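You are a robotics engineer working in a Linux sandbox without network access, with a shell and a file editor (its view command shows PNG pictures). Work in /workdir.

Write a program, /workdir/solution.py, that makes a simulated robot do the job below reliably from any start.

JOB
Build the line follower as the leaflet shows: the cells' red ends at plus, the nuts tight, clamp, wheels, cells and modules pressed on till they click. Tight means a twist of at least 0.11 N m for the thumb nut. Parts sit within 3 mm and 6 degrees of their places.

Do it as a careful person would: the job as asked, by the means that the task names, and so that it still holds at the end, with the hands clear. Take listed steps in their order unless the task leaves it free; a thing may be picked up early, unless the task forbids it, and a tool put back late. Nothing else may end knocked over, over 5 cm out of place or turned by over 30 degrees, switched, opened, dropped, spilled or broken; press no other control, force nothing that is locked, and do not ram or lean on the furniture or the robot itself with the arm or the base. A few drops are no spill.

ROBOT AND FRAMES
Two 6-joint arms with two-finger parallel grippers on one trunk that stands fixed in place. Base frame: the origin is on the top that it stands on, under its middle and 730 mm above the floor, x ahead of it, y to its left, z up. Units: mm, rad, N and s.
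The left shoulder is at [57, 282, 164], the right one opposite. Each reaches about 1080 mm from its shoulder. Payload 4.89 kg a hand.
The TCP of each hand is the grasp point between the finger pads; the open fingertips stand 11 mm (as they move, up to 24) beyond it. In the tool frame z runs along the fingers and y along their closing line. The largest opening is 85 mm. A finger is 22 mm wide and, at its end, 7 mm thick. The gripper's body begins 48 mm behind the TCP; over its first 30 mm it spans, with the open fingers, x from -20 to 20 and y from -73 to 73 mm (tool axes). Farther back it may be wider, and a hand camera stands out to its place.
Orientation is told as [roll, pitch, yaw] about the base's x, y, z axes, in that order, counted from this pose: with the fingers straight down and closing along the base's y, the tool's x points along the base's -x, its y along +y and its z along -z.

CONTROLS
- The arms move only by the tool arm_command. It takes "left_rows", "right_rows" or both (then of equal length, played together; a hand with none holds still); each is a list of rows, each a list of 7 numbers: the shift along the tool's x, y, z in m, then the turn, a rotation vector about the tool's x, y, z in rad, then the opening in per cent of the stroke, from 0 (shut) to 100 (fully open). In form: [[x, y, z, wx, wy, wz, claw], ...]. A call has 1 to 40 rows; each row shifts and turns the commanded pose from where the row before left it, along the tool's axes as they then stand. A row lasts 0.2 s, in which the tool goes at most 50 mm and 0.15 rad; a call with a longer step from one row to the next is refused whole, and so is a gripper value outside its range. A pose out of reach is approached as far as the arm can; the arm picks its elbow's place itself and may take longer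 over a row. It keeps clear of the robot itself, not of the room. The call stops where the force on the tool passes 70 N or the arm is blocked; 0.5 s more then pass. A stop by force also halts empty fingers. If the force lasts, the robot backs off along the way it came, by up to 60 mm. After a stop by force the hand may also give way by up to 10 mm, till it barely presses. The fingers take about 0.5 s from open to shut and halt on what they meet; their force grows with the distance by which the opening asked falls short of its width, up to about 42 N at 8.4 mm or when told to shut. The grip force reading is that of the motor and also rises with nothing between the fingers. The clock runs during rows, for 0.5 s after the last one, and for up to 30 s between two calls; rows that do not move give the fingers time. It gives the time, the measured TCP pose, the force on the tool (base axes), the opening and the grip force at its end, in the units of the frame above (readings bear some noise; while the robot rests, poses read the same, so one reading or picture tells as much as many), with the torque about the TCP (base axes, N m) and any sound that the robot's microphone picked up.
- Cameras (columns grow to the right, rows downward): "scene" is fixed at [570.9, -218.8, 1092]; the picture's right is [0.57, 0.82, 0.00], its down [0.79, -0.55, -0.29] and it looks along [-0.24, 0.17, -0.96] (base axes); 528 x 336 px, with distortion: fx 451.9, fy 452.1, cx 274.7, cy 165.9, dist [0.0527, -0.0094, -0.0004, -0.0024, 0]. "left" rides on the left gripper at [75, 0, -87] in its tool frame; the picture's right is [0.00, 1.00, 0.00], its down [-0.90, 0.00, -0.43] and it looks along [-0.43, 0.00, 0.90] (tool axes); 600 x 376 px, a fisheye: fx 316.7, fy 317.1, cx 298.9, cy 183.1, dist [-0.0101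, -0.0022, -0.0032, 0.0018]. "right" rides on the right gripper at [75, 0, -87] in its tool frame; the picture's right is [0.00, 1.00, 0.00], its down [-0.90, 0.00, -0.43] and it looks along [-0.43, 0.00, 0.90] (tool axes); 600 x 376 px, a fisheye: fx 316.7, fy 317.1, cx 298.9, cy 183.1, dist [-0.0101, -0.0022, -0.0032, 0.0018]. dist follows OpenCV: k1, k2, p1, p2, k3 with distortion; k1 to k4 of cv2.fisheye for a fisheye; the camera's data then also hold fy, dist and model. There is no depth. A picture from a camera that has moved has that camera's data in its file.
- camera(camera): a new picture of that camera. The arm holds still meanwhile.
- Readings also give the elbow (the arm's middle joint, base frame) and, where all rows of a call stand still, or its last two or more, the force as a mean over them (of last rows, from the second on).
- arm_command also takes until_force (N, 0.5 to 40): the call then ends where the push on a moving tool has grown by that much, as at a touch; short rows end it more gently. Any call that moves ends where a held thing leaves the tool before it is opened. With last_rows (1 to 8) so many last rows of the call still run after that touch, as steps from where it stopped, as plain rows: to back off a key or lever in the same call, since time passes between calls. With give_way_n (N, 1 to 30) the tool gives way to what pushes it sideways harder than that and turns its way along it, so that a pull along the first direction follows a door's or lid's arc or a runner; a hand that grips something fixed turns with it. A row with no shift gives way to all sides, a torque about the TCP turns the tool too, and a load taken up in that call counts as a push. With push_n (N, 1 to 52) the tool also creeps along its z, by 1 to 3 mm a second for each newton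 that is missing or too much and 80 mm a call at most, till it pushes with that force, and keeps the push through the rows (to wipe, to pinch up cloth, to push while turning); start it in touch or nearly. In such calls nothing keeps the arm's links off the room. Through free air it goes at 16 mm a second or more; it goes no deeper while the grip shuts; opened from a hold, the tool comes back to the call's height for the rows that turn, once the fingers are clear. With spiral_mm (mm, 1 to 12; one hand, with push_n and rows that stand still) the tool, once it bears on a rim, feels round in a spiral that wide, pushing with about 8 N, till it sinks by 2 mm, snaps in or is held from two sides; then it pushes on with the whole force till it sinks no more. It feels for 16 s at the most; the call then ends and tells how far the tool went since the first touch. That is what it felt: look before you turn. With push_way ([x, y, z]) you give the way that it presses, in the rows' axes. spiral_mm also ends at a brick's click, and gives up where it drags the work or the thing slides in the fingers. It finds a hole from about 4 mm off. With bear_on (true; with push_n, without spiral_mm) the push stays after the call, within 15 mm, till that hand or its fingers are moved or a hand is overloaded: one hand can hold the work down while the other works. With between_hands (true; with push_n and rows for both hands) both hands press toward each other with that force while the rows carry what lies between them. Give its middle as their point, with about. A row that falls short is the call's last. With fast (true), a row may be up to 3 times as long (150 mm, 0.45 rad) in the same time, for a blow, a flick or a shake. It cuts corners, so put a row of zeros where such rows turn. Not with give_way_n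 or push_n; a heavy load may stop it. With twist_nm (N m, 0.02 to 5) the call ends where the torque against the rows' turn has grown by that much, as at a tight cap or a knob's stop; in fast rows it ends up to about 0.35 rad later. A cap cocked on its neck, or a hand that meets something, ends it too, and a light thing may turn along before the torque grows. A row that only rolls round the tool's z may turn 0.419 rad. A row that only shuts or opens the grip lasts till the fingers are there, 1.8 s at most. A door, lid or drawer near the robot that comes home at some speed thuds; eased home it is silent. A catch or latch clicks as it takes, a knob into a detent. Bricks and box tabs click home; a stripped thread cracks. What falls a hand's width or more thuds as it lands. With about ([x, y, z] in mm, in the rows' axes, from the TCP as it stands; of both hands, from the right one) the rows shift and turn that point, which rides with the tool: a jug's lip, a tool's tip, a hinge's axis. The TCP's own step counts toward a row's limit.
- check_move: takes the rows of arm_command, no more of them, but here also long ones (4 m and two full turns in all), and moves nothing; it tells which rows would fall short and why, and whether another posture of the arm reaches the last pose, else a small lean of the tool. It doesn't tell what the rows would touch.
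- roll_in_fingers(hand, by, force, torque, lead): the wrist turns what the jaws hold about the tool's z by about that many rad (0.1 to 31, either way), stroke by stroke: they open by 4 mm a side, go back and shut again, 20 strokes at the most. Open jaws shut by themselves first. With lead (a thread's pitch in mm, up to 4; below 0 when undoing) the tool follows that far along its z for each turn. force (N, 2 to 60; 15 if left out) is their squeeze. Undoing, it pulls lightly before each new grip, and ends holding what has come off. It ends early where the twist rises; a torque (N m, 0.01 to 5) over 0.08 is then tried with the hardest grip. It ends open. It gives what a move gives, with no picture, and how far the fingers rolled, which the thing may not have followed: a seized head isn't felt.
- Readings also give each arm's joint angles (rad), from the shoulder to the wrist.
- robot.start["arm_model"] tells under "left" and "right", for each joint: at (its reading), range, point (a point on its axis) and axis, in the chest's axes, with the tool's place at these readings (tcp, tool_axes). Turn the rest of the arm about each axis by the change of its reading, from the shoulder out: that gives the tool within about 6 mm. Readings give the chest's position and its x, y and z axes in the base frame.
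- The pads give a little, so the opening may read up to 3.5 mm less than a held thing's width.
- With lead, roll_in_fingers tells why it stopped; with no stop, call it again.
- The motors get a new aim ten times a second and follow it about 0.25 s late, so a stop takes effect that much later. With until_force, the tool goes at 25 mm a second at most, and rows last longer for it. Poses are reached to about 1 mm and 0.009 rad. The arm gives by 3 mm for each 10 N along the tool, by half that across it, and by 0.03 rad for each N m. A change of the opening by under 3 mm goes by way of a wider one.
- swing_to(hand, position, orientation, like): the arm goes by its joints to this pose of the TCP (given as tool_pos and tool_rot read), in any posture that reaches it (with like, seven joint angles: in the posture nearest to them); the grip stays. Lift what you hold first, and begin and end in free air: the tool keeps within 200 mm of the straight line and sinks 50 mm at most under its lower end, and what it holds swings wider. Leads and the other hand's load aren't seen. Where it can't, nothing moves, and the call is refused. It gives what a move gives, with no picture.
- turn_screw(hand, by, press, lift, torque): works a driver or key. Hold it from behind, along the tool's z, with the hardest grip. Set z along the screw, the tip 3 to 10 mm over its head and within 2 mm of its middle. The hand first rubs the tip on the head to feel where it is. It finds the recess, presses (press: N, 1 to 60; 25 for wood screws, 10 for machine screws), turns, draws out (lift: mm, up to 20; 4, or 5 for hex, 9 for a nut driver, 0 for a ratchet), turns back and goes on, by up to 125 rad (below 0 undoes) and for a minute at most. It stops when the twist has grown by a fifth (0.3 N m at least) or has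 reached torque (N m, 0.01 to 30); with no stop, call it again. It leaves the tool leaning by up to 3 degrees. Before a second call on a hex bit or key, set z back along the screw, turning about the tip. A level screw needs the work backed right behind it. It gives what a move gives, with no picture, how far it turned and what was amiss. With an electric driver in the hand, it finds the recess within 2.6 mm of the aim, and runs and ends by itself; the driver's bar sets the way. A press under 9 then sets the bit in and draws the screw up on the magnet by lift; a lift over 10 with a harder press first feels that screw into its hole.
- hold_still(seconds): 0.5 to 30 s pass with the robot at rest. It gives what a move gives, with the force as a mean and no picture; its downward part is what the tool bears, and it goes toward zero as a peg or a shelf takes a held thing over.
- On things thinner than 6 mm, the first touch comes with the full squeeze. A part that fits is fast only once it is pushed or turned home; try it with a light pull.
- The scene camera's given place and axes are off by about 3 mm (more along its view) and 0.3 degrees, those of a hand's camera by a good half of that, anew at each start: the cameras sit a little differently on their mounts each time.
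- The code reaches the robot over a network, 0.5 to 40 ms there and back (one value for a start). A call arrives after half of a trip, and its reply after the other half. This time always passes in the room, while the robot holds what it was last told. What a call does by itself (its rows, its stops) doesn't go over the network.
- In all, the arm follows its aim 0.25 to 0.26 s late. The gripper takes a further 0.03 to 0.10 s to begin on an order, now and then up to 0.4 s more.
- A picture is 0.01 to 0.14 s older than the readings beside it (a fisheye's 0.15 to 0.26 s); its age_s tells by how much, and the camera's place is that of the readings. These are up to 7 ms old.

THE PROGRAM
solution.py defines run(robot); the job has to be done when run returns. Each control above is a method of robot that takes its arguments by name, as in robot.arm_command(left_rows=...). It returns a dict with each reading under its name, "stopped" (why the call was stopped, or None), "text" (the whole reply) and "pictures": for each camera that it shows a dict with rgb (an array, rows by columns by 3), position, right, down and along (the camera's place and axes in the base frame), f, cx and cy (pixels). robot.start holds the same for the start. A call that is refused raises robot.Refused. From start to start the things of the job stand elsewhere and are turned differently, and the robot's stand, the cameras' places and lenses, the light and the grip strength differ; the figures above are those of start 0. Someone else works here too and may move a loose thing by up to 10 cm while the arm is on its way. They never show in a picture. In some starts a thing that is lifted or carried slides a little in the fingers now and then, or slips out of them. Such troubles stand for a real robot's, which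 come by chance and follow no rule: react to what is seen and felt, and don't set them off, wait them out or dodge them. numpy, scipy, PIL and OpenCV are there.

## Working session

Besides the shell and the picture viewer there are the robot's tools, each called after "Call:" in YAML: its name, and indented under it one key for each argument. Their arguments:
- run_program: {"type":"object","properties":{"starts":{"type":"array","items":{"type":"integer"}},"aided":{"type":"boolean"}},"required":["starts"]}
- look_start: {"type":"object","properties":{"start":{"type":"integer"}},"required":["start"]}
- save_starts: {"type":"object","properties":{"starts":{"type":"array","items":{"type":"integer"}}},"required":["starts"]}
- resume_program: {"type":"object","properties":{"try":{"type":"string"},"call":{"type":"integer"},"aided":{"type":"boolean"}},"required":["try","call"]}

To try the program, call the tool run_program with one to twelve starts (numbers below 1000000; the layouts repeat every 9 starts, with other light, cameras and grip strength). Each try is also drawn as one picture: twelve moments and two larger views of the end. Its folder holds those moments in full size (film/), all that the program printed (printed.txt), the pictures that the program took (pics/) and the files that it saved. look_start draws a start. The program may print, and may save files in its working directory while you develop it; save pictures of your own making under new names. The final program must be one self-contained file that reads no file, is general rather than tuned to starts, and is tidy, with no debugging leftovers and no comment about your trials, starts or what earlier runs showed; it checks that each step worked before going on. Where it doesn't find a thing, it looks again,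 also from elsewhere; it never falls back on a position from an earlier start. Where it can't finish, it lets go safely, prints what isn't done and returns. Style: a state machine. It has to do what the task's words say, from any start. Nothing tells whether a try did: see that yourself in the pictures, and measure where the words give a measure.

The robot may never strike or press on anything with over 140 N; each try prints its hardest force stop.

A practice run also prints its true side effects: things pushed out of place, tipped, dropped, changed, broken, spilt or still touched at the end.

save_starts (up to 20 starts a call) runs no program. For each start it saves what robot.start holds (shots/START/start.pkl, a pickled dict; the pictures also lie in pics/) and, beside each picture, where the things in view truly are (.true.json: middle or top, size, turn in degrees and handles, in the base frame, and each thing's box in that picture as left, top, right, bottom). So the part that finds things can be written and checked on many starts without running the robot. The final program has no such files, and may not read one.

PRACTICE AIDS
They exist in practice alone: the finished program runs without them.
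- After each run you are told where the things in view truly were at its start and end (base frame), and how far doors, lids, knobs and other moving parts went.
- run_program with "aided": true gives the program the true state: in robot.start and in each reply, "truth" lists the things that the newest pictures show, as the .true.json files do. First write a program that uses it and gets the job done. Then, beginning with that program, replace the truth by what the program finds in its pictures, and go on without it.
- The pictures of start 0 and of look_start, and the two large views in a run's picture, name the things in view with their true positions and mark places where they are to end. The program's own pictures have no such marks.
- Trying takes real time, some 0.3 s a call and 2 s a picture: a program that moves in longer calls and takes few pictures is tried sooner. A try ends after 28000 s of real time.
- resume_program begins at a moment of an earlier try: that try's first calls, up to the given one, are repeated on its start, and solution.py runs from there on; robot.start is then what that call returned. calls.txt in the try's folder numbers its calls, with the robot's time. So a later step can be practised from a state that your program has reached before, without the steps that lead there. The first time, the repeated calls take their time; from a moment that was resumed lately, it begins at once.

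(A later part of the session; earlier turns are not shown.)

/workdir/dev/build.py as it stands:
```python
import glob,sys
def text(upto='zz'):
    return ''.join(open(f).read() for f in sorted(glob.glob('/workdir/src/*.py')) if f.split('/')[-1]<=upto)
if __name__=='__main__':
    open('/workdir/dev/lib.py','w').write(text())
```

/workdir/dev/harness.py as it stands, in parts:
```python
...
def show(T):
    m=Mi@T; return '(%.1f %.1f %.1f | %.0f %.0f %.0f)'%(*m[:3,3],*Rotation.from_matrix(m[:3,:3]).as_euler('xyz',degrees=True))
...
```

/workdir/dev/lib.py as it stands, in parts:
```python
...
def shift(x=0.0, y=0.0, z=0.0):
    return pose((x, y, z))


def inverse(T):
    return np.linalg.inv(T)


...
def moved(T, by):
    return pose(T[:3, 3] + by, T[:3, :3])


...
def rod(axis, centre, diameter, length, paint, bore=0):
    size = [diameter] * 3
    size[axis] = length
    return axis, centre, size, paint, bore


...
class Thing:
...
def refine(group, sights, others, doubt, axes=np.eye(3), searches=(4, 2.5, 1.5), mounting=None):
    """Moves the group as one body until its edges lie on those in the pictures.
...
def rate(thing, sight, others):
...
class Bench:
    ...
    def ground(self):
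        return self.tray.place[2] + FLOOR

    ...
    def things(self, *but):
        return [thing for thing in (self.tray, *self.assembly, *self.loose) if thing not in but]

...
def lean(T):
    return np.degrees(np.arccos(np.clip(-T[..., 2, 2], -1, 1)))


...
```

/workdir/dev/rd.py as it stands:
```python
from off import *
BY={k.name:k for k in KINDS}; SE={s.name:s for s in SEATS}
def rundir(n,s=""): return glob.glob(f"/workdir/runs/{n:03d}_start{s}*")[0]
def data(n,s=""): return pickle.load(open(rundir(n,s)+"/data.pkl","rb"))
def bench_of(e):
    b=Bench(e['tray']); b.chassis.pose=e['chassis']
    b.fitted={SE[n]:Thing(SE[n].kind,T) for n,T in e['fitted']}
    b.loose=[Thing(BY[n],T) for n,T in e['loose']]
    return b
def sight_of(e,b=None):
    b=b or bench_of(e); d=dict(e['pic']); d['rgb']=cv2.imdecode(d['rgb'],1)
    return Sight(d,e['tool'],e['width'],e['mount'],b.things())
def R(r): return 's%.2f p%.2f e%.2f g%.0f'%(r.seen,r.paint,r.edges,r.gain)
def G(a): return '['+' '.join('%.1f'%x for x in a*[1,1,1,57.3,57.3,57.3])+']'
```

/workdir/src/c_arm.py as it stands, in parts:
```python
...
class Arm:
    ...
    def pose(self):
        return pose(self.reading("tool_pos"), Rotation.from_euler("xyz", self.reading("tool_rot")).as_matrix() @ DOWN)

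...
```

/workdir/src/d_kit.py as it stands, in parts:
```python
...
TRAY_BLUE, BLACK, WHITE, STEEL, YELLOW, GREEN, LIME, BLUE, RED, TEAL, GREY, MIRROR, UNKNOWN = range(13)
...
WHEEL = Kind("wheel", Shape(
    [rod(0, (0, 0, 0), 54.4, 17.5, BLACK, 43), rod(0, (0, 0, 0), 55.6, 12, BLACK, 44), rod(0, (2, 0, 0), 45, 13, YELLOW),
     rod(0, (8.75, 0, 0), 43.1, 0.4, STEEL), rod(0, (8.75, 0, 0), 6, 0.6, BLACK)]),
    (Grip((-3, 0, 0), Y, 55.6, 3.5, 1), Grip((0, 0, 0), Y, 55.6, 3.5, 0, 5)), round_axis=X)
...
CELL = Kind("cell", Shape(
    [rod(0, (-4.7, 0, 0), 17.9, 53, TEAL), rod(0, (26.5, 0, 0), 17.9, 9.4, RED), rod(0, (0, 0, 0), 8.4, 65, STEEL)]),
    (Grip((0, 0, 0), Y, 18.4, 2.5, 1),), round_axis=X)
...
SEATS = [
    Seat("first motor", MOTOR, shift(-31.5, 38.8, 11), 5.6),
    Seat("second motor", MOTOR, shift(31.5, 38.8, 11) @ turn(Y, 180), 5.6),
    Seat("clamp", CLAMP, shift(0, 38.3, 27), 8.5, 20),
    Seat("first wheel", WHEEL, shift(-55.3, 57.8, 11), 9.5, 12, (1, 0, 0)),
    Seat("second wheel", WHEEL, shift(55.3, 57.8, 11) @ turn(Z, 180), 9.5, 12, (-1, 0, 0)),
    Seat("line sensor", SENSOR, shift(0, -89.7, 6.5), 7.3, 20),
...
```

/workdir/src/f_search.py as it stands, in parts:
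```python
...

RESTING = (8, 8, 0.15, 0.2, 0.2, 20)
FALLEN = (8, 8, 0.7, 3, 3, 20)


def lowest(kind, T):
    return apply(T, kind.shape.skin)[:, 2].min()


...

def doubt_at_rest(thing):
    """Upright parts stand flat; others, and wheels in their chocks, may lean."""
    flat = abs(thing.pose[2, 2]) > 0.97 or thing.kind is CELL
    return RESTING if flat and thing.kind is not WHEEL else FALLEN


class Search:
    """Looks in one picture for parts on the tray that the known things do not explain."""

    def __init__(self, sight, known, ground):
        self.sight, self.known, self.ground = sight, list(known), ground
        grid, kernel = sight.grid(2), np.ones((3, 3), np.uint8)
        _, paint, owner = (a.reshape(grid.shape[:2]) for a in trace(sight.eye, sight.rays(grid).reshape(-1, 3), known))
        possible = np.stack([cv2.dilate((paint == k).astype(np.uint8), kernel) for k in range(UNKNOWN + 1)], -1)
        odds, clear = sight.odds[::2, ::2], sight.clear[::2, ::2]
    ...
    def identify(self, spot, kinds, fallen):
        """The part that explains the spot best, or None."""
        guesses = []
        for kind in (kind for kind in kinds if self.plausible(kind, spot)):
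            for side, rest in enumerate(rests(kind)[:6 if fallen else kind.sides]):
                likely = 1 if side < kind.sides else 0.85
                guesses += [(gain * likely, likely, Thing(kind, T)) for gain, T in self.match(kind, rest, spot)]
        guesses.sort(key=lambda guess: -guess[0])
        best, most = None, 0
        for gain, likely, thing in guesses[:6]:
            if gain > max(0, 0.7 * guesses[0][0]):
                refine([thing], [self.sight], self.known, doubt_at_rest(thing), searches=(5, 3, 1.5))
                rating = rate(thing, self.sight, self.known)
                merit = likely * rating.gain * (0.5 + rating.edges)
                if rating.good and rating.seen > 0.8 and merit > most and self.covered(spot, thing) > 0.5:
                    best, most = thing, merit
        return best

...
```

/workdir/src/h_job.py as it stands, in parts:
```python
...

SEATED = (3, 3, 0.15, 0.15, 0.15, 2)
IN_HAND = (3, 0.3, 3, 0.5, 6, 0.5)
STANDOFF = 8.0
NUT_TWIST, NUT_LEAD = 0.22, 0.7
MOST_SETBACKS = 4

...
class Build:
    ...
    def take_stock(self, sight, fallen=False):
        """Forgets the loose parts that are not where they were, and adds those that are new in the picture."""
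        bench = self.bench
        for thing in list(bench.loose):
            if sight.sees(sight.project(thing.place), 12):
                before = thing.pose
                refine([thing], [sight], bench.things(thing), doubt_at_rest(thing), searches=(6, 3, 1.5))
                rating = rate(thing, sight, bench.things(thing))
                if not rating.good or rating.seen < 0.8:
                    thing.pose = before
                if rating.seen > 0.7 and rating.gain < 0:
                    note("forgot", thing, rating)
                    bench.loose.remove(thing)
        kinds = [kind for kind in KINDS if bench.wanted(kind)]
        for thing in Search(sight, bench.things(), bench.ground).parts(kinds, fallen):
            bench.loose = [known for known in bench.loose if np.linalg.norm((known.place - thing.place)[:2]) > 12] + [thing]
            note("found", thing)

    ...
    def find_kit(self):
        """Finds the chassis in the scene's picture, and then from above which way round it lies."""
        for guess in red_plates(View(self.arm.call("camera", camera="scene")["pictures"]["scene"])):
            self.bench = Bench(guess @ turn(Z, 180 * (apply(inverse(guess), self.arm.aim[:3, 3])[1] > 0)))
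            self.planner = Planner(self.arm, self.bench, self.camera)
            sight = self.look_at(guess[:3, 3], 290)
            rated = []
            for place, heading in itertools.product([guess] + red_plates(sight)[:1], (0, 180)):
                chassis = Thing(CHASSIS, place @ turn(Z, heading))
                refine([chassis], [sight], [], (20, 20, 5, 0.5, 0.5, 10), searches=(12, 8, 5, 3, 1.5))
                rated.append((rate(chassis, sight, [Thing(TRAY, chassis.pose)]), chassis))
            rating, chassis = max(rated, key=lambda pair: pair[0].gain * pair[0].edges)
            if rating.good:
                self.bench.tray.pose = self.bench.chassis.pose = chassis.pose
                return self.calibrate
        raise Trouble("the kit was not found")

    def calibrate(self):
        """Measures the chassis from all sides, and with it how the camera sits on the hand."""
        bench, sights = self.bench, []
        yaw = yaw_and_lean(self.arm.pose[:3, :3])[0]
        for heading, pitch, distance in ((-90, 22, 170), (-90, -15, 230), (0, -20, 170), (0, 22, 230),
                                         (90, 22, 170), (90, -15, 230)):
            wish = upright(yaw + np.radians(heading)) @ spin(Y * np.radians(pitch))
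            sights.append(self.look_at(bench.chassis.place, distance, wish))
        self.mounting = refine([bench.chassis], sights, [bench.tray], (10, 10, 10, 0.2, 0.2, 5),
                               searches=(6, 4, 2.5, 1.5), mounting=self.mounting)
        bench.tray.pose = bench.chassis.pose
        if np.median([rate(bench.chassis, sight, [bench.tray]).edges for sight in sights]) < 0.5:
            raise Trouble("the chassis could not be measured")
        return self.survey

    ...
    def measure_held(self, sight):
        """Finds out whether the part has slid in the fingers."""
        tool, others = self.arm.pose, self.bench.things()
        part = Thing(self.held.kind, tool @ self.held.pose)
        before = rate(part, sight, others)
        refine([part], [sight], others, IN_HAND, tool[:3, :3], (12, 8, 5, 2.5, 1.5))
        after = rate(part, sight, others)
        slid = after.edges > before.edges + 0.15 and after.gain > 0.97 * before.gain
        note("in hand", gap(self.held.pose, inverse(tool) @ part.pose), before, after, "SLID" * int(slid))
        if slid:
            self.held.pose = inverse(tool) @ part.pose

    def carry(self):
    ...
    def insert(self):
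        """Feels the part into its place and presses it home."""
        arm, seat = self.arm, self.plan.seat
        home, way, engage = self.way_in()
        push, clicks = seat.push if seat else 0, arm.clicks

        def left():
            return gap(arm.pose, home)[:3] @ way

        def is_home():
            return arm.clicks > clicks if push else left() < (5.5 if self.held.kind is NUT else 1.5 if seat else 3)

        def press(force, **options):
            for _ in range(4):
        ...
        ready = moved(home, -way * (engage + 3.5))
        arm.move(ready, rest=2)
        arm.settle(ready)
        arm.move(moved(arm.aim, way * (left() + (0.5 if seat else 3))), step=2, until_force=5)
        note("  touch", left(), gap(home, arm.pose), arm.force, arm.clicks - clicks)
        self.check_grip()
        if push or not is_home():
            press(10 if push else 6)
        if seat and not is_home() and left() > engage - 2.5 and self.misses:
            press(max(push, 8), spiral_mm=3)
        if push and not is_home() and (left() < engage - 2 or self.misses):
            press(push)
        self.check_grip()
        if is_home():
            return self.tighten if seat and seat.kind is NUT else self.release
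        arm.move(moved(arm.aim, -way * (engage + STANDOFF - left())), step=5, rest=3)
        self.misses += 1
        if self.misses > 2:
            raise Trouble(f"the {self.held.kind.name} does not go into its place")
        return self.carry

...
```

View /workdir/v/a.png

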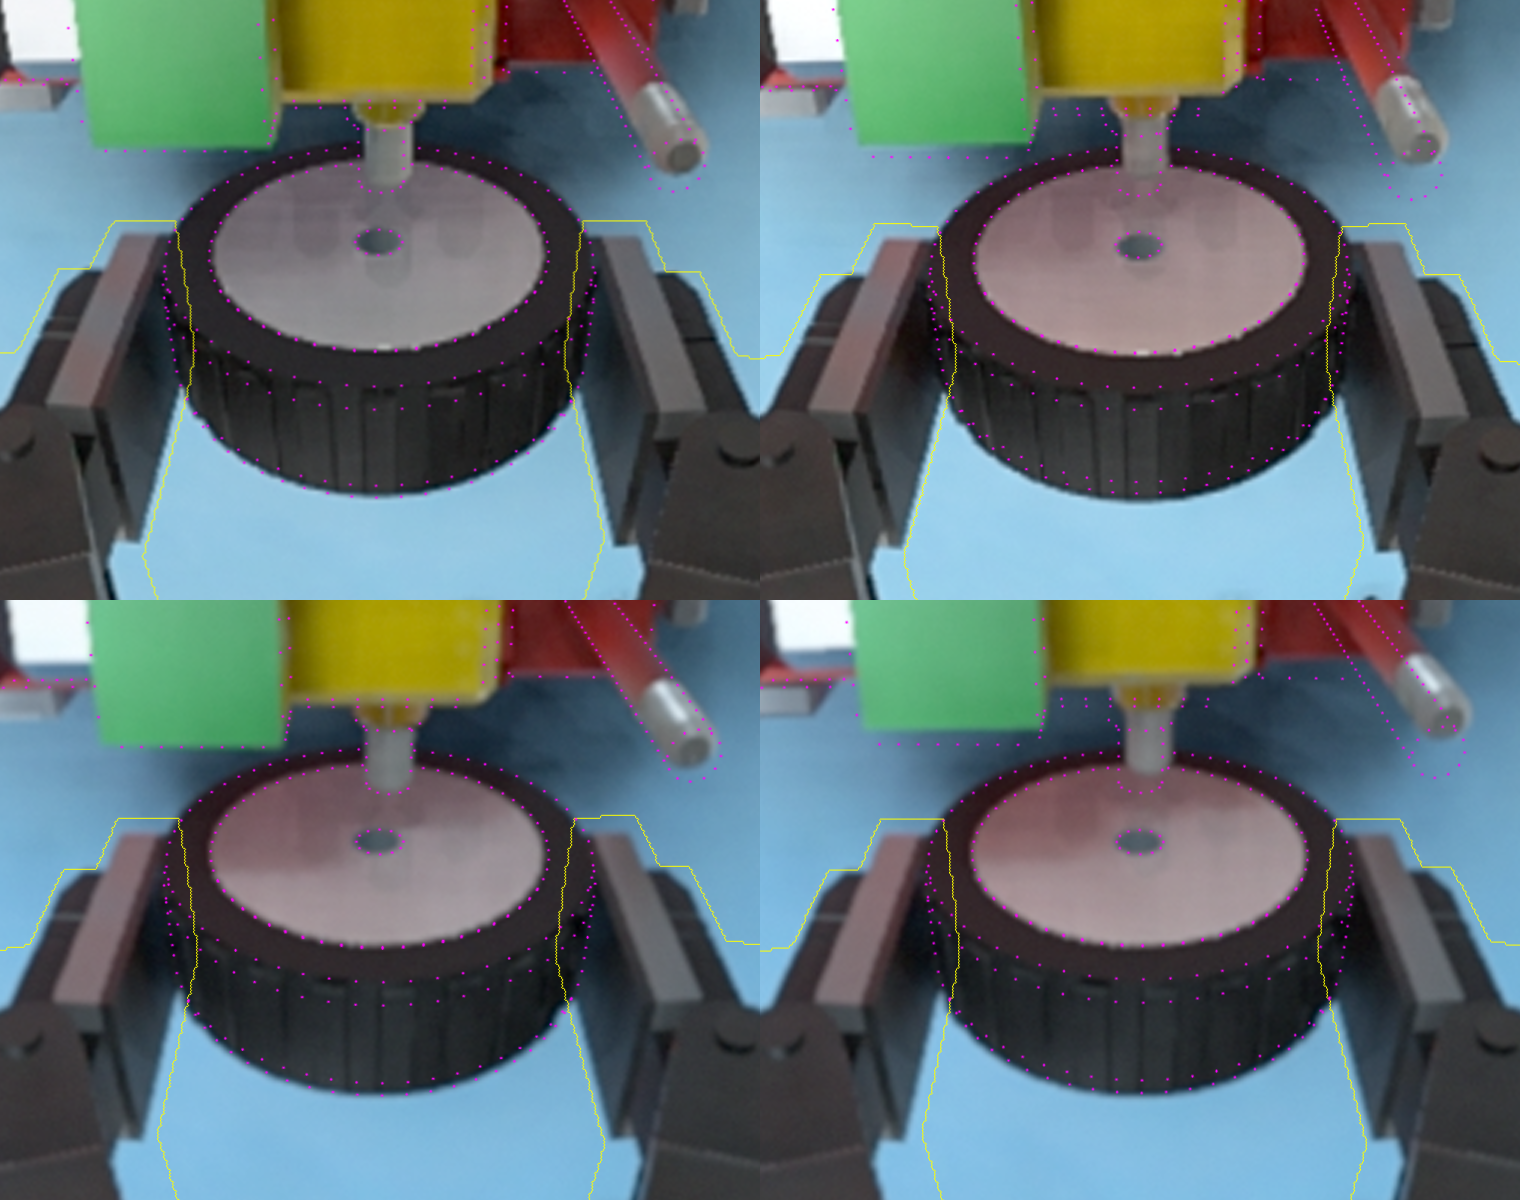

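```bash
cd /workdir/dev; cat > t18.py <<'EOF'
from rd import *
for s in (1,2,3,4,5,7,8): print(s,show(data(17,s)['chassis']))
for r,st in ((18,1),(19,3),(19,2)): print(st,show(data(r,st)['S'][-1]['tray']))
for st in (3,2):
    d=data(19,st); A=None
    for i,e in enumerate(d['S'][:33]):
        if e['state']=='shut': A=e
        if e['state']=='carry':
            out=[]
            for x in (A,e):
                b=bench_of(x); s=sight_of(x,b); t=Thing(BY[e['held'][0]],x['tool']@e['held'][1]); T=t.pose
                oth=[o for o in b.things() if o.kind is not t.kind or np.linalg.norm(o.place-t.place)>5]
                refine([t],[s],oth,IN_HAND,x['tool'][:3,:3],(5,2.5,1.5)); out.append(gap(inverse(x['tool'])@T,inverse(x['tool'])@t.pose))
            print(e['seat'],G(out[0]),G(out[1]),G(out[1]-out[0]))
EOF
OMP_NUM_THREADS=1 python t18.py
```

```text
1  220.80 -253.59  28.66 |    0.2    0.1   -0.0
2  319.19 -253.68  28.71 |    0.2    0.1   -0.0
3  218.75 -253.08  28.64 |    0.2    0.1   -0.2
4  218.91 -252.69  28.62 |    0.2    0.0    0.0
5  319.73 -252.35  28.43 |    0.2   -0.1   -0.1
7  219.74 -252.65  28.37 |    0.1    0.1   -0.0
8  220.73 -252.55  28.67 |    0.2   -0.0   -0.2
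1  220.68 -253.59  28.70 |    0.1    0.1   -0.1
3  218.75 -253.06  28.71 |    0.1    0.1   -0.2
2  319.08 -253.70  28.70 |    0.2    0.1   -0.0
first motor [-0.6 0.2 1.5 0.1 -3.6 -0.1] [-0.6 0.1 0.0 0.0 0.9 0.0] [0.0 -0.2 -1.4 -0.1 4.5 0.1]
second motor [0.4 0.1 0.6 -0.0 -4.9 0.0] [-0.0 -0.0 -0.6 -0.0 1.3 0.0] [-0.5 -0.1 -1.3 -0.0 6.2 -0.0]
clamp [-0.5 0.1 0.8 0.0 -0.5 0.1] [-0.7 0.3 1.2 0.1 -0.4 0.1] [-0.3 0.1 0.4 0.1 0.1 -0.0]
first wheel [1.2 0.1 -0.6 0.0 -1.1 0.0] [1.6 0.1 -0.9 -0.0 -1.1 -0.0] [0.4 0.1 -0.3 -0.0 0.0 -0.0]
second wheel [-1.4 0.0 3.1 0.0 1.6 0.1] [-1.4 -0.1 2.8 0.0 1.3 0.0] [0.0 -0.2 -0.2 -0.0 -0.3 -0.1]
first motor [1.6 -0.2 -1.4 -0.2 -0.4 0.4] [1.1 -0.2 -0.7 -0.1 0.0 0.3] [-0.5 -0.0 0.7 0.0 0.4 -0.1]
second motor [1.9 0.0 -1.5 -0.1 -0.4 0.1] [1.4 0.0 -0.2 -0.0 3.9 0.0] [-0.5 0.0 1.2 0.0 4.3 -0.1]
clamp [-0.7 -0.5 0.8 -0.1 -0.3 -0.0] [-0.8 -0.5 0.4 -0.1 -0.3 0.0] [-0.1 0.1 -0.5 0.0 0.0 0.1]
first wheel [0.1 -0.5 -0.5 0.0 -0.8 -0.1] [-0.1 -0.3 0.4 0.0 -0.1 -0.1] [-0.2 0.2 0.9 0.0 0.6 -0.1]
second wheel [-0.4 -0.5 1.1 0.0 -0.0 0.3] [-0.3 -0.4 0.8 0.0 -0.4 0.2] [0.1 0.1 -0.4 -0.0 -0.4 -0.1]
```

```bash
cd /workdir; cat > dev/ed.py <<'EOF'
def sub(p,a,b):
    p='/workdir/'+p; s=open(p).read(); assert s.count(a)==1,(p,a,s.count(a)); open(p,'w').write(s.replace(a,b))
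def between(p,a,b,new):
    p='/workdir/'+p; s=open(p).read(); i=s.index(a); j=s.index(b,i) if b else len(s); open(p,'w').write(s[:i]+new+s[j:])
EOF
cd dev; python - <<'EOF'
from ed import *
sub('src/d_kit.py','rod(0, (0, 0, 0), 55.6, 12, BLACK, 44)','rod(0, (0, 0, 0), 55.8, 6, BLACK, 44)')
sub('src/d_kit.py','shift(-31.5, 38.8, 11), 5.6','shift(-31.5, 38.8, 10.6), 5.6')
sub('src/d_kit.py','shift(31.5, 38.8, 11) @','shift(31.5, 38.8, 10.6) @')
sub('src/d_kit.py','shift(-55.3, 57.8, 11), 9.5','shift(-55.3, 57.8, 10), 9.5')
sub('src/d_kit.py','shift(55.3, 57.8, 11) @','shift(55.3, 57.8, 10) @')
sub('src/f_search.py','''RESTING = (8, 8, 0.15, 0.2, 0.2, 20)
FALLEN = (8, 8, 0.7, 3, 3, 20)


''','''
''')
between('src/f_search.py','def doubt_at_rest','class Search','''def refine_at_rest(thing, sight, others, ground, searches):
    """Fits a part that lies on the ground. Upright parts stand flat; others, and wheels in their chocks, may lean."""
    flat = (abs(thing.pose[2, 2]) > 0.97 or thing.kind is CELL) and thing.kind is not WHEEL
    sway = 0.02 if flat else 1.5
    for search in searches:
        thing.pose = moved(thing.pose, Z * (ground - lowest(thing.kind, thing.pose)))
        refine([thing], [sight], others, (8, 8, 0.02, sway, sway, 20), searches=(search,))


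''')
sub('src/f_search.py','refine([thing], [self.sight], self.known, doubt_at_rest(thing), searches=(5, 3, 1.5))','refine_at_rest(thing, self.sight, self.known, self.ground, (5, 3, 1.5))')
sub('src/h_job.py','refine([thing], [sight], bench.things(thing), doubt_at_rest(thing), searches=(6, 3, 1.5))','refine_at_rest(thing, sight, bench.things(thing), bench.ground, (6, 3, 1.5))')
sub('src/h_job.py','SEATED = (3, 3, 0.15, 0.15, 0.15, 2)','SEATED = (3, 3, 0.005, 0.002, 0.002, 2)')
sub('src/h_job.py','(20, 20, 5, 0.5, 0.5, 10)','(20, 20, 5, 0.002, 0.002, 10)')
sub('src/h_job.py','(10, 10, 10, 0.2, 0.2, 5)','(10, 10, 10, 0.002, 0.002, 5)')
sub('src/h_job.py','''        if slid:
            self.held.pose = inverse(tool) @ part.pose
''','')
sub('src/h_job.py','''        push, clicks = seat.push if seat else 0, arm.clicks
''','''        push, clicks, downward = seat.push if seat else 0, arm.clicks, way[2] < -0.5
        home = home if downward else moved(home, Z * PROBES[self.misses])
''')
sub('src/h_job.py','''left() > engage - 2.5 and self.misses:''','''left() > engage - 2.5 and self.misses and downward:''')
sub('src/h_job.py','''(left() < engage - 2 or self.misses):''','''(left() < engage - 4 or self.misses and downward):''')
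sub('src/h_job.py','''if self.misses > 2:''','''if self.misses == len(PROBES):''')
sub('src/h_job.py','''STANDOFF = 8.0
''','''STANDOFF = 8.0
PROBES = (0, -1.2, 1.2, -2.2)
''')
sub('src/h_job.py','MOST_SETBACKS = 4','MOST_SETBACKS = 2')
EOF
python build.py; sed -n 1,12p ../src/f_search.py; OMP_NUM_THREADS=1 python -c "
from rd import *
for st in (3,2):
  d=data(19,st)
  for i in (26,30):
    e=d['S'][i]; b=bench_of(e); s=sight_of(e,b); t=min([t for t in b.loose if t.kind is WHEEL],key=lambda t:np.linalg.norm(t.place-s.eye))
    refine_at_rest(t,s,b.things(t),b.ground,(6,3,1.5)); print(show(t.pose),R(rate(t,s,b.things(t))))
"
```

```text
# ------------------------------------------------------------------------------------------------
# Finding parts that lie about
# ------------------------------------------------------------------------------------------------


def lowest(kind, T):
    return apply(T, kind.shape.skin)[:, 2].min()


def likenesses(kind, spins=16):
  16.23 -159.09  37.09 |   -0.1    2.0   -0.2 s1.00 p0.90 e0.75 g15739
 421.76 -158.98  37.13 |  180.0    3.3  179.8 s1.00 p0.98 e0.88 g17741
 116.34 -159.99  37.08 |   -0.1    1.9   -0.1 s1.00 p0.90 e0.78 g15005
 521.76 -159.97  37.12 | -180.0    3.1 -179.9 s1.00 p0.98 e0.92 g17098
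```

Call:
run_program:
  starts: [4,5]
  aided: true

```text
start 4: the program ran to its end; ended at 678 s after 466 calls; force stops 0; side effects: lf pillar0 is still touched; picture: runs/020_start4/film.png
truly, at the start (base frame, mm): drive motor middle [203.0, -171.0, 20.0], turned 135.0 degrees; drive motor middle [482.0, 108.0, 20.0], turned 135.0 degrees; top deck middle [81.0, -209.0, 17.0], turned 45.0 degrees; deck pillar middle [173.0, -350.0, 27.0], turned 45.0 degrees; deck pillar middle [210.0, -313.0, 27.0], turned 45.0 degrees; deck pillar middle [247.0, -276.0, 27.0], turned 45.0 degrees; deck pillar middle [284.0, -240.0, 27.0], turned 45.0 degrees; motor clamp middle [468.0, 281.0, 14.0], turned 45.0 degrees; drive wheel middle [125.0, -100.0, 37.0], turned 135.0 degrees; drive wheel middle [411.0, 186.0, 37.0], turned 135.0 degrees; robot cell middle [508.0, 242.0, 18.0], turned 45.0 degrees; robot cell middle [547.0, 203.0, 18.0], turned -135.0 degrees; line sensor middle [336.0, -187.0, 15.0], turned 45.0 degrees; thumb nut middle [562.0, 18.0, 16.0], turned 45.0 degrees; thumb nut middle [599.0, 54.0, 16.0], turned 45.0 degrees; thumb nut middle [636.0, 91.0, 16.0], turned 45.0 degrees
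truly, at the end (base frame, mm): drive motor middle [279.0, -23.0, 39.0], turned 135.0 degrees; drive motor middle [335.0, 32.0, 39.0], turned 135.0 degrees; top deck middle [81.0, -208.0, 17.0], turned 45.0 degrees; deck pillar middle [179.0, -346.0, 35.0], turned 56.0 degrees; deck pillar middle [357.0, -94.0, 46.0], turned -18.0 degrees; deck pillar middle [301.0, 59.0, 46.0], turned -119.0 degrees; deck pillar middle [252.0, 11.0, 46.0], turned 62.0 degrees; motor clamp middle [307.0, 4.0, 56.0], turned 44.0 degrees; drive wheel middle [253.0, -21.0, 39.0], turned 135.0 degrees; drive wheel middle [334.0, 58.0, 39.0], turned 135.0 degrees; robot cell middle [344.0, -33.0, 39.0], turned 45.0 degrees; robot cell middle [366.0, -55.0, 39.0], turned 45.0 degrees; line sensor middle [397.0, -87.0, 34.0], turned 45.0 degrees; thumb nut middle [562.0, 18.0, 16.0], turned 45.0 degrees; thumb nut middle [599.0, 55.0, 16.0], turned 45.0 degrees; thumb nut middle [636.0, 91.0, 16.0], turned 45.0 degrees
carry: the cell slipped out
insert: the pillar does not go into its place
insert: the pillar does not go into its place
insert: the pillar does not go into its place
Not done: pillar 4, top deck, thumb nut 1, thumb nut 2, thumb nut 3, thumb nut 4, sonar, motor driver, controller

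start 5: the program ran to its end; ended at 1363 s after 544 calls; force stops 0; side effects: none; picture: runs/020_start5/film.png
truly, at the start (base frame, mm): drive motor middle [274.0, -100.0, 20.0], turned 135.0 degrees; drive motor middle [553.0, 179.0, 20.0], turned 135.0 degrees; top deck middle [152.0, -138.0, 17.0], turned 45.0 degrees; deck pillar middle [244.0, -279.0, 27.0], turned 45.0 degrees; deck pillar middle [281.0, -243.0, 27.0], turned 45.0 degrees; deck pillar middle [317.0, -206.0, 27.0], turned 45.0 degrees; deck pillar middle [354.0, -169.0, 27.0], turned 45.0 degrees; motor clamp middle [539.0, 352.0, 14.0], turned 45.0 degrees; drive wheel middle [196.0, -30.0, 37.0], turned 135.0 degrees; drive wheel middle [482.0, 257.0, 37.0], turned 135.0 degrees; robot cell middle [578.0, 313.0, 18.0], turned 45.0 degrees; robot cell middle [617.0, 274.0, 18.0], turned -135.0 degrees; line sensor middle [407.0, -117.0, 15.0], turned 45.0 degrees; thumb nut middle [633.0, 88.0, 16.0], turned 45.0 degrees; thumb nut middle [670.0, 125.0, 16.0], turned 45.0 degrees; thumb nut middle [706.0, 162.0, 16.0], turned 45.0 degrees
truly, at the end (base frame, mm): drive motor middle [350.0, 47.0, 39.0], turned 135.0 degrees; drive motor middle [405.0, 103.0, 39.0], turned 135.0 degrees; top deck middle [398.0, 54.0, 71.0], turned 45.0 degrees; deck pillar middle [475.0, 25.0, 46.0], turned 63.0 degrees; deck pillar middle [427.0, -23.0, 46.0], turned 21.0 degrees; deck pillar middle [322.0, 82.0, 46.0], turned 73.0 degrees; motor clamp middle [378.0, 75.0, 56.0], turned 45.0 degrees; drive wheel middle [324.0, 49.0, 39.0], turned 135.0 degrees; drive wheel middle [403.0, 129.0, 39.0], turned 135.0 degrees; robot cell middle [414.0, 38.0, 39.0], turned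 45.0 degrees; robot cell middle [436.0, 16.0, 39.0], turned 45.0 degrees; line sensor middle [468.0, -16.0, 34.0], turned 45.0 degrees; thumb nut middle [371.0, 130.0, 75.0], turned 34.0 degrees; thumb nut middle [475.0, 25.0, 75.0], turned 14.0 degrees; thumb nut middle [323.0, 82.0, 75.0], turned 49.0 degrees; thumb nut middle [427.0, -23.0, 75.0], turned 22.0 degrees
The line follower is built.
```

```bash
cd /workdir; sed -n '/^choose first wheel/,$p' runs/020_start5/log.txt | grep -v "^  chassis\|^  hover\|^  shut" | cut -c1-150
```

```text
choose first wheel t=146 real=198 call=89 pic=26
  plan seat wheel(117.7 -158.2 36.7 | -0 3 0) w 55.6 lean 3 0
  in hand [1.4 0.4 -1.1 0.0 -1.0 -0.1] s0.96 p0.92 e0.46 g34627 s0.95 p0.93 e0.75 g35649 SLID
   true slide [-0.6 -0.3 -0.3] tilt 87 89
    touch 8.6 [-8.6 0.3 -0.4 -0.3 -0.2 -0.2] [-1.7 1.3 0.2] 0
    press 10 8.0 [-8.0 0.7 -0.5 -0.3 0.3 -0.2] [-11.2 0.6 3.2] 0
    press 10 7.9 [-7.9 0.6 -0.3 -0.3 0.1 -0.2] [-7.9 1.8 1.6] 0
  in hand [1.0 0.4 -1.4 0.0 -0.9 -0.1] s0.96 p0.94 e0.58 g35099 s0.95 p0.93 e0.77 g35735 SLID
   true slide [-0.4 0.1 -0.3] tilt 87 90
    touch 10.2 [-10.2 0.3 -0.2 0.1 -0.2 0.0] [-0.8 0.4 0.3] 0
    press 10 9.8 [-9.8 0.2 -0.1 0.1 0.1 0.1] [-8.1 1.1 2.1] 0
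  in hand [1.5 0.4 -1.1 0.0 -1.2 -0.0] s0.96 p0.91 e0.38 g34473 s0.95 p0.93 e0.69 g35679 SLID
   true slide [-0.3 -0.3 0.4] tilt 87 90
    touch 0.6 [-0.6 -0.3 -0.3 0.1 0.3 0.1] [-1.6 -0.1 0.0] 1
    press 10 0.1 [-0.1 -0.2 -0.1 0.1 0.7 0.1] [-10.5 -0.9 2.3] 1
  inspect [-0.9 0.9 0.1 -0.0 -1.4 -0.1] s1.00 p0.87 e0.42 g14563 s1.00 p0.92 e0.70 g15259
choose second wheel t=200 real=274 call=131 pic=32
  plan seat wheel(522.8 -158.2 36.8 | 180 3 180) w 55.6 lean 3 0
  in hand [-0.3 0.6 -0.1 0.0 -1.1 0.2] s0.93 p0.57 e0.30 g18328 s0.94 p0.58 e0.59 g18256 SLID
   true slide [-0.5 0.7 0.1] tilt 88 91
    touch 0.7 [0.6 -1.1 0.1 -0.0 -0.2 -0.0] [2.2 0.1 0.8] 0
    press 10 -1.8 [-1.8 -0.5 0.9 -0.0 -0.5 0.4] [9.7 0.9 0.7] 1
  inspect [1.0 -0.1 0.1 0.0 0.0 0.6] s0.82 p0.73 e0.39 g9420 s0.84 p0.72 e0.72 g9254
choose line sensor t=231 real=319 call=153 pic=36
  plan seat line sensor(205.8 -370.0 15.2 | 0 0 1) w 24 lean 0 0
  in hand [-0.1 -0.1 0.2 -0.1 -0.2 0.3] s0.92 p0.44 e0.65 g6811 s0.92 p0.43 e0.69 g6983 
   true slide [0.4 -0.3 0.4] tilt 3 3
    touch -0.8 [0.2 -0.4 -0.8 -0.3 0.5 -0.5] [-1.5 -0.6 0.9] 1
    press 10 -1.0 [0.2 -0.5 -1.0 -0.3 0.4 -0.3] [-4.2 0.6 10.3] 1
  inspect [0.2 -0.2 -0.1 -0.1 0.1 -0.8] s1.00 p0.83 e0.51 g9632 s1.00 p0.82 e0.52 g9501
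choose cell 1 t=261 real=362 call=174 pic=40
  plan seat cell(630.8 -187.5 17.7 | 0 0 -0) w 18.4 lean 10 10
  in hand [-0.3 0.7 -0.2 0.0 -0.9 0.1] s0.94 p0.70 e0.32 g9165 s0.93 p0.73 e0.84 g9928 SLID
   true slide [0.1 0.2 -0.4] tilt 0 0
    touch 4.6 [0.4 -0.3 4.6 -0.2 -0.0 0.1] [-0.5 -1.2 -0.1] 0
    press 10 0.6 [0.4 -0.5 0.6 -0.1 -0.2 -0.0] [-4.1 -2.1 4.7] 0
    press 10 -0.8 [0.5 -0.4 -0.8 -0.1 0.0 -0.0] [-5.0 -1.2 9.7] 1
  inspect [-0.1 0.1 -0.0 0.0 -0.1 0.2] s0.93 p0.85 e0.95 g7568 s0.93 p0.86 e0.95 g7613
choose cell 2 t=294 real=420 call=196 pic=44
  plan seat cell(630.4 -242.3 17.7 | -180 -0 -180) w 18.4 lean 0 23
  in hand [0.1 -0.8 -0.8 0.0 0.3 -0.3] s0.92 p0.62 e0.27 g5427 s0.93 p0.64 e0.74 g5916 SLID
   true slide [-0.1 1.0 0.6] tilt 1 21
    touch 4.5 [0.5 -0.1 4.5 -0.3 0.2 0.0] [-1.3 -1.6 -2.1] 0
    press 10 1.2 [0.5 -0.3 1.2 -0.2 0.2 0.1] [-4.3 -3.0 5.0] 0
    press 10 -0.4 [0.6 -0.3 -0.4 -0.2 0.1 0.1] [-7.1 -2.1 7.1] 1
  inspect [-0.6 0.9 -0.0 -0.0 0.1 -0.2] s0.95 p0.85 e0.53 g6286 s0.96 p0.84 e0.91 g6214
choose pillar 1 t=330 real=483 call=218 pic=48
  plan seat pillar(130.6 -368.8 26.8 | -0 0 -5) w 13.6 lean 0 0
  in hand [-0.4 0.3 -0.0 0.1 -0.5 0.0] s0.89 p0.53 e0.56 g1152 s0.91 p0.55 e0.53 g1327 
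   true slide [-0.4 0.6 0.3] tilt 1 1
    touch -0.5 [0.2 -0.1 -0.5 -0.1 -0.0 0.3] [-0.8 -1.3 1.0] 0
  inspect [-0.4 -0.3 -0.0 -0.2 -0.1 -0.0] s0.79 p0.42 e0.55 g132 s0.79 p0.44 e0.52 g176
choose pillar 2 t=362 real=529 call=235 pic=52
  plan seat pillar(78.9 -368.6 26.8 | -0 0 5) w 13.6 lean 0 0
  in hand [-0.6 0.2 1.6 0.0 1.6 0.0] s0.90 p0.33 e0.54 g1575 s0.89 p0.33 e0.60 g1455 
   true slide [0.5 -0.4 -0.5] tilt 0 0
    touch 44.9 [0.4 -0.4 44.9 0.2 -0.1 -0.1] [-0.6 -1.2 -0.4] 0
    press 6 39.1 [-0.1 -0.1 39.1 0.1 -0.3 -0.1] [0.1 -1.9 1.4] 0
    press 6 35.0 [-0.2 -0.1 35.0 0.1 -0.3 -0.1] [0.4 -2.7 -0.3] 0
    press 6 30.9 [0.0 -0.3 30.9 0.1 -0.3 -0.1] [0.6 -3.4 1.2] 0
    press 6 25.3 [-0.1 -0.3 25.3 0.1 -0.3 -0.1] [1.7 -3.5 0.1] 0
  in hand [-0.4 0.2 1.6 0.1 1.8 0.0] s0.90 p0.36 e0.50 g1568 s0.89 p0.36 e0.61 g1419 
   true slide [0.5 -0.2 -0.1] tilt 0 0
    touch -0.3 [0.0 -0.4 -0.3 0.3 0.0 -0.1] [0.0 -0.3 0.1] 0
  inspect [-0.5 0.3 -0.0 0.7 -0.0 0.0] s0.87 p0.39 e0.53 g-216 s0.87 p0.38 e0.56 g-228
choose pillar 3 t=413 real=611 call=268 pic=57
  plan seat pillar(27.1 -368.3 26.8 | 0 -0 5) w 13.6 lean 0 0
  in hand [0.5 0.3 -0.0 -0.2 0.0 -0.0] s0.83 p0.95 e0.51 g4909 s0.82 p0.96 e0.63 g4926 
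   true slide [0.1 -0.7 0.1] tilt 1 1
    touch -0.5 [0.2 -0.1 -0.5 -0.2 -0.3 0.2] [-0.4 -1.2 0.2] 0
  inspect [-0.0 0.4 -0.0 0.0 -0.2 -0.0] s0.87 p0.38 e0.65 g409 s0.86 p0.38 e0.65 g426
choose pillar 4 t=447 real=668 call=288 pic=61
  plan seat pillar(-25.4 -369.1 26.8 | 0 0 -17) w 13.6 lean 10 10
  in hand [-0.1 0.1 -0.4 0.0 -1.1 0.0] s0.80 p0.42 e0.56 g1420 s0.80 p0.41 e0.52 g1414 
   true slide [-0.2 0.3 0.2] tilt 0 0
    touch -0.6 [-1.2 -0.4 -0.6 -0.1 -0.3 -0.1] [1.4 -2.5 1.4] 0
  inspect [-0.9 0.0 -0.0 0.1 -0.0 -0.0] s0.85 p0.52 e0.35 g128 s0.85 p0.47 e0.50 g10
choose top deck t=483 real=732 call=309 pic=65
  plan seat top deck(10.7 -203.7 16.4 | 0 -0 0) w 36 lean 0 0
  in hand [0.2 0.4 0.3 -0.4 -0.0 -0.1] s0.81 p0.92 e0.54 g85448 s0.81 p0.92 e0.75 g85952 SLID
   true slide [-0.0 -1.0 0.8] tilt 0 0
    touch -0.2 [-0.3 -0.5 -0.2 -0.1 -0.0 0.2] [1.7 0.3 0.0] 0
  inspect [-0.7 0.6 -0.3 -0.1 0.1 0.8] s0.98 p0.92 e0.59 g52487 s0.98 p0.96 e0.84 g55045
choose thumb nut 1 t=514 real=781 call=329 pic=69
  plan seat thumb nut(614.0 -384.0 15.7 | -0 -0 -5) w 22.4 lean 0 0
  in hand [0.1 0.1 -0.4 -0.0 -0.7 0.0] s0.92 p0.98 e0.52 g6431 s0.92 p0.98 e0.58 g6487 
   true slide [1.2 0.2 -0.0] tilt 1 1
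    touch 4.0 [0.8 -1.1 4.0 0.1 0.3 -0.0] [-0.4 -2.5 0.4] 0
    rolled 18.7 None [0.3 -1.7 -1.4 -0.2 0.4 -169.8]
    rolled 37.5 None [0.0 -1.7 -1.2 0.4 0.5 -1.0]
    rolled 40.5 the twist at the wrist rose to the torque asked for [0.9 -1.4 0.9 0.4 0.1 142.4]
  inspect [0.5 -0.1 -0.0 0.1 -0.0 0.0] s1.00 p0.98 e0.57 g1368 s1.00 p0.98 e0.57 g1322
choose thumb nut 2 t=708 real=1121 call=367 pic=73
  plan seat thumb nut(562.0 -384.1 15.7 | -0 -0 -0) w 22.4 lean 0 0
  in hand [-0.5 0.1 -0.1 0.0 -0.6 -0.0] s0.92 p0.98 e0.40 g6578 s0.92 p0.97 e0.42 g6417 
   true slide [-0.8 -0.3 0.0] tilt 0 0
    touch 3.9 [0.4 -1.5 3.9 -0.0 -0.0 -0.2] [0.1 1.5 0.5] 0
    rolled 21.6 None [0.8 -2.3 -1.8 -0.1 -0.0 -160.0]
    rolled 37.8 the twist at the wrist rose to the torque asked for [0.6 -1.9 -0.8 -0.1 0.6 -171.2]
  inspect [-0.2 -0.9 0.0 -0.0 -0.0 -0.0] s1.00 p0.96 e0.53 g3279 s1.00 p0.97 e0.70 g3393
choose thumb nut 3 t=888 real=1429 call=396 pic=77
  plan seat thumb nut(510.0 -383.7 15.7 | -0 -0 -0) w 22.4 lean 0 0
  in hand [-1.0 0.0 -1.1 -0.0 0.0 0.0] s0.92 p0.99 e0.17 g6467 s0.92 p0.99 e0.57 g6353 SLID
   true slide [-0.6 -0.9 0.2] tilt 1 1
    touch 3.3 [0.6 -1.0 3.3 0.3 0.2 -0.2] [-0.1 -1.2 0.3] 0
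    rolled 21.8 None [0.6 -0.8 -0.7 1.3 -0.9 -170.4]
    rolled 38.0 the twist at the wrist rose to the torque asked for [1.0 -1.1 -0.4 -0.8 0.3 -163.2]
  inspect [0.6 -1.0 -0.0 -0.0 -0.0 -0.0] s1.00 p0.91 e0.40 g3033 s1.00 p0.91 e0.75 g3135
choose thumb nut 4 t=1070 real=1707 call=427 pic=81
  plan seat thumb nut(666.2 -383.6 15.7 | -0 -0 -5) w 22.4 lean 10 10
  in hand [-0.7 0.1 -0.6 -0.0 -1.2 0.0] s0.90 p0.96 e0.22 g4323 s0.90 p0.97 e0.60 g4344 SLID
   true slide [-298.8 -39.1 129.1] tilt 0 0
    touch 3.4 [-0.3 -0.6 3.4 0.1 -0.1 0.1] [-0.3 0.4 -0.1] 0
    rolled 18.5 None [-0.2 -0.8 -2.4 -0.9 0.3 -160.4]
    rolled 37.4 None [0.5 -0.9 -2.6 -0.4 -0.0 -0.3]
    rolled 40.4 the twist at the wrist rose to the torque asked for [-0.7 -0.9 0.2 -0.1 0.2 -176.0]
  inspect [-0.1 -0.8 0.0 0.1 0.0 -0.0] s1.00 p0.99 e0.53 g2673 s1.00 p0.97 e0.59 g2554
choose sonar t=1256 real=2012 call=458 pic=85
  plan seat sonar(435.0 -368.8 24.2 | 0 0 0) w 13.5 lean 0 0
  in hand [-0.0 0.7 -0.4 -0.0 -0.9 0.3] s0.86 p0.81 e0.39 g3452 s0.83 p0.83 e0.62 g3608 SLID
   true slide [-115.7 -55.8 44.6] tilt 0 0
    touch 3.0 [-0.3 -0.3 3.0 0.2 -0.2 0.1] [-0.0 0.3 -1.3] 0
    press 10 -0.1 [-0.3 -0.3 -0.1 0.2 -0.1 0.1] [-1.8 0.2 4.9] 1
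  inspect [-0.6 0.1 0.0 0.9 0.2 -0.1] s0.99 p0.89 e0.63 g3229 s0.99 p0.90 e0.64 g3531
choose motor driver t=1288 real=2063 call=480 pic=89
  plan seat motor driver(515.4 -331.0 18.7 | -0 0 179) w 19.8 lean 0 0
  in hand [-1.0 0.3 1.0 0.1 -2.2 0.0] s0.87 p0.59 e0.42 g3931 s0.86 p0.65 e0.53 g4200 
   true slide [-128.8 -1.2 46.2] tilt 0 0
    touch 2.9 [0.1 -0.1 2.9 -0.3 0.1 -0.2] [1.6 -0.2 -0.9] 0
    press 10 0.3 [0.3 0.0 0.3 -0.3 0.1 -0.2] [-1.1 -0.2 6.7] 0
    press 10 -1.0 [0.4 -0.3 -1.0 -0.2 0.1 -0.2] [-3.6 -1.1 8.9] 1
  inspect [-0.0 0.7 0.0 -0.3 0.2 0.4] s1.00 p0.62 e0.53 g736 s1.00 p0.59 e0.77 g695
choose controller t=1324 real=2126 call=505 pic=94
  plan seat controller(630.7 -311.1 19.7 | 0 -0 90) w 40.2 lean 0 0
  in hand [0.3 -0.4 -0.8 -0.0 -0.1 0.2] s0.93 p0.68 e0.48 g18537 s0.93 p0.70 e0.65 g18734 SLID
   true slide [-277.2 10.3 53.9] tilt 0 0
    touch 0.3 [0.5 0.4 0.3 -0.1 0.3 0.1] [-0.9 1.1 1.7] 0
    press 10 -0.6 [0.3 0.4 -0.6 0.0 0.1 0.0] [-2.7 -0.8 10.7] 1
  inspect [-0.2 0.9 -0.0 -0.1 0.1 -0.3] s1.00 p0.90 e0.56 g16929 s1.00 p0.88 e0.77 g16821
choose None t=1359 real=2178 call=527 pic=98
  plan seat controller(319.0 -242.5 79.3 | -0 0 -0) w 40.2 lean 0 0
finish None t=1359 real=2178 call=527 pic=98
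!! The line follower is built.
```

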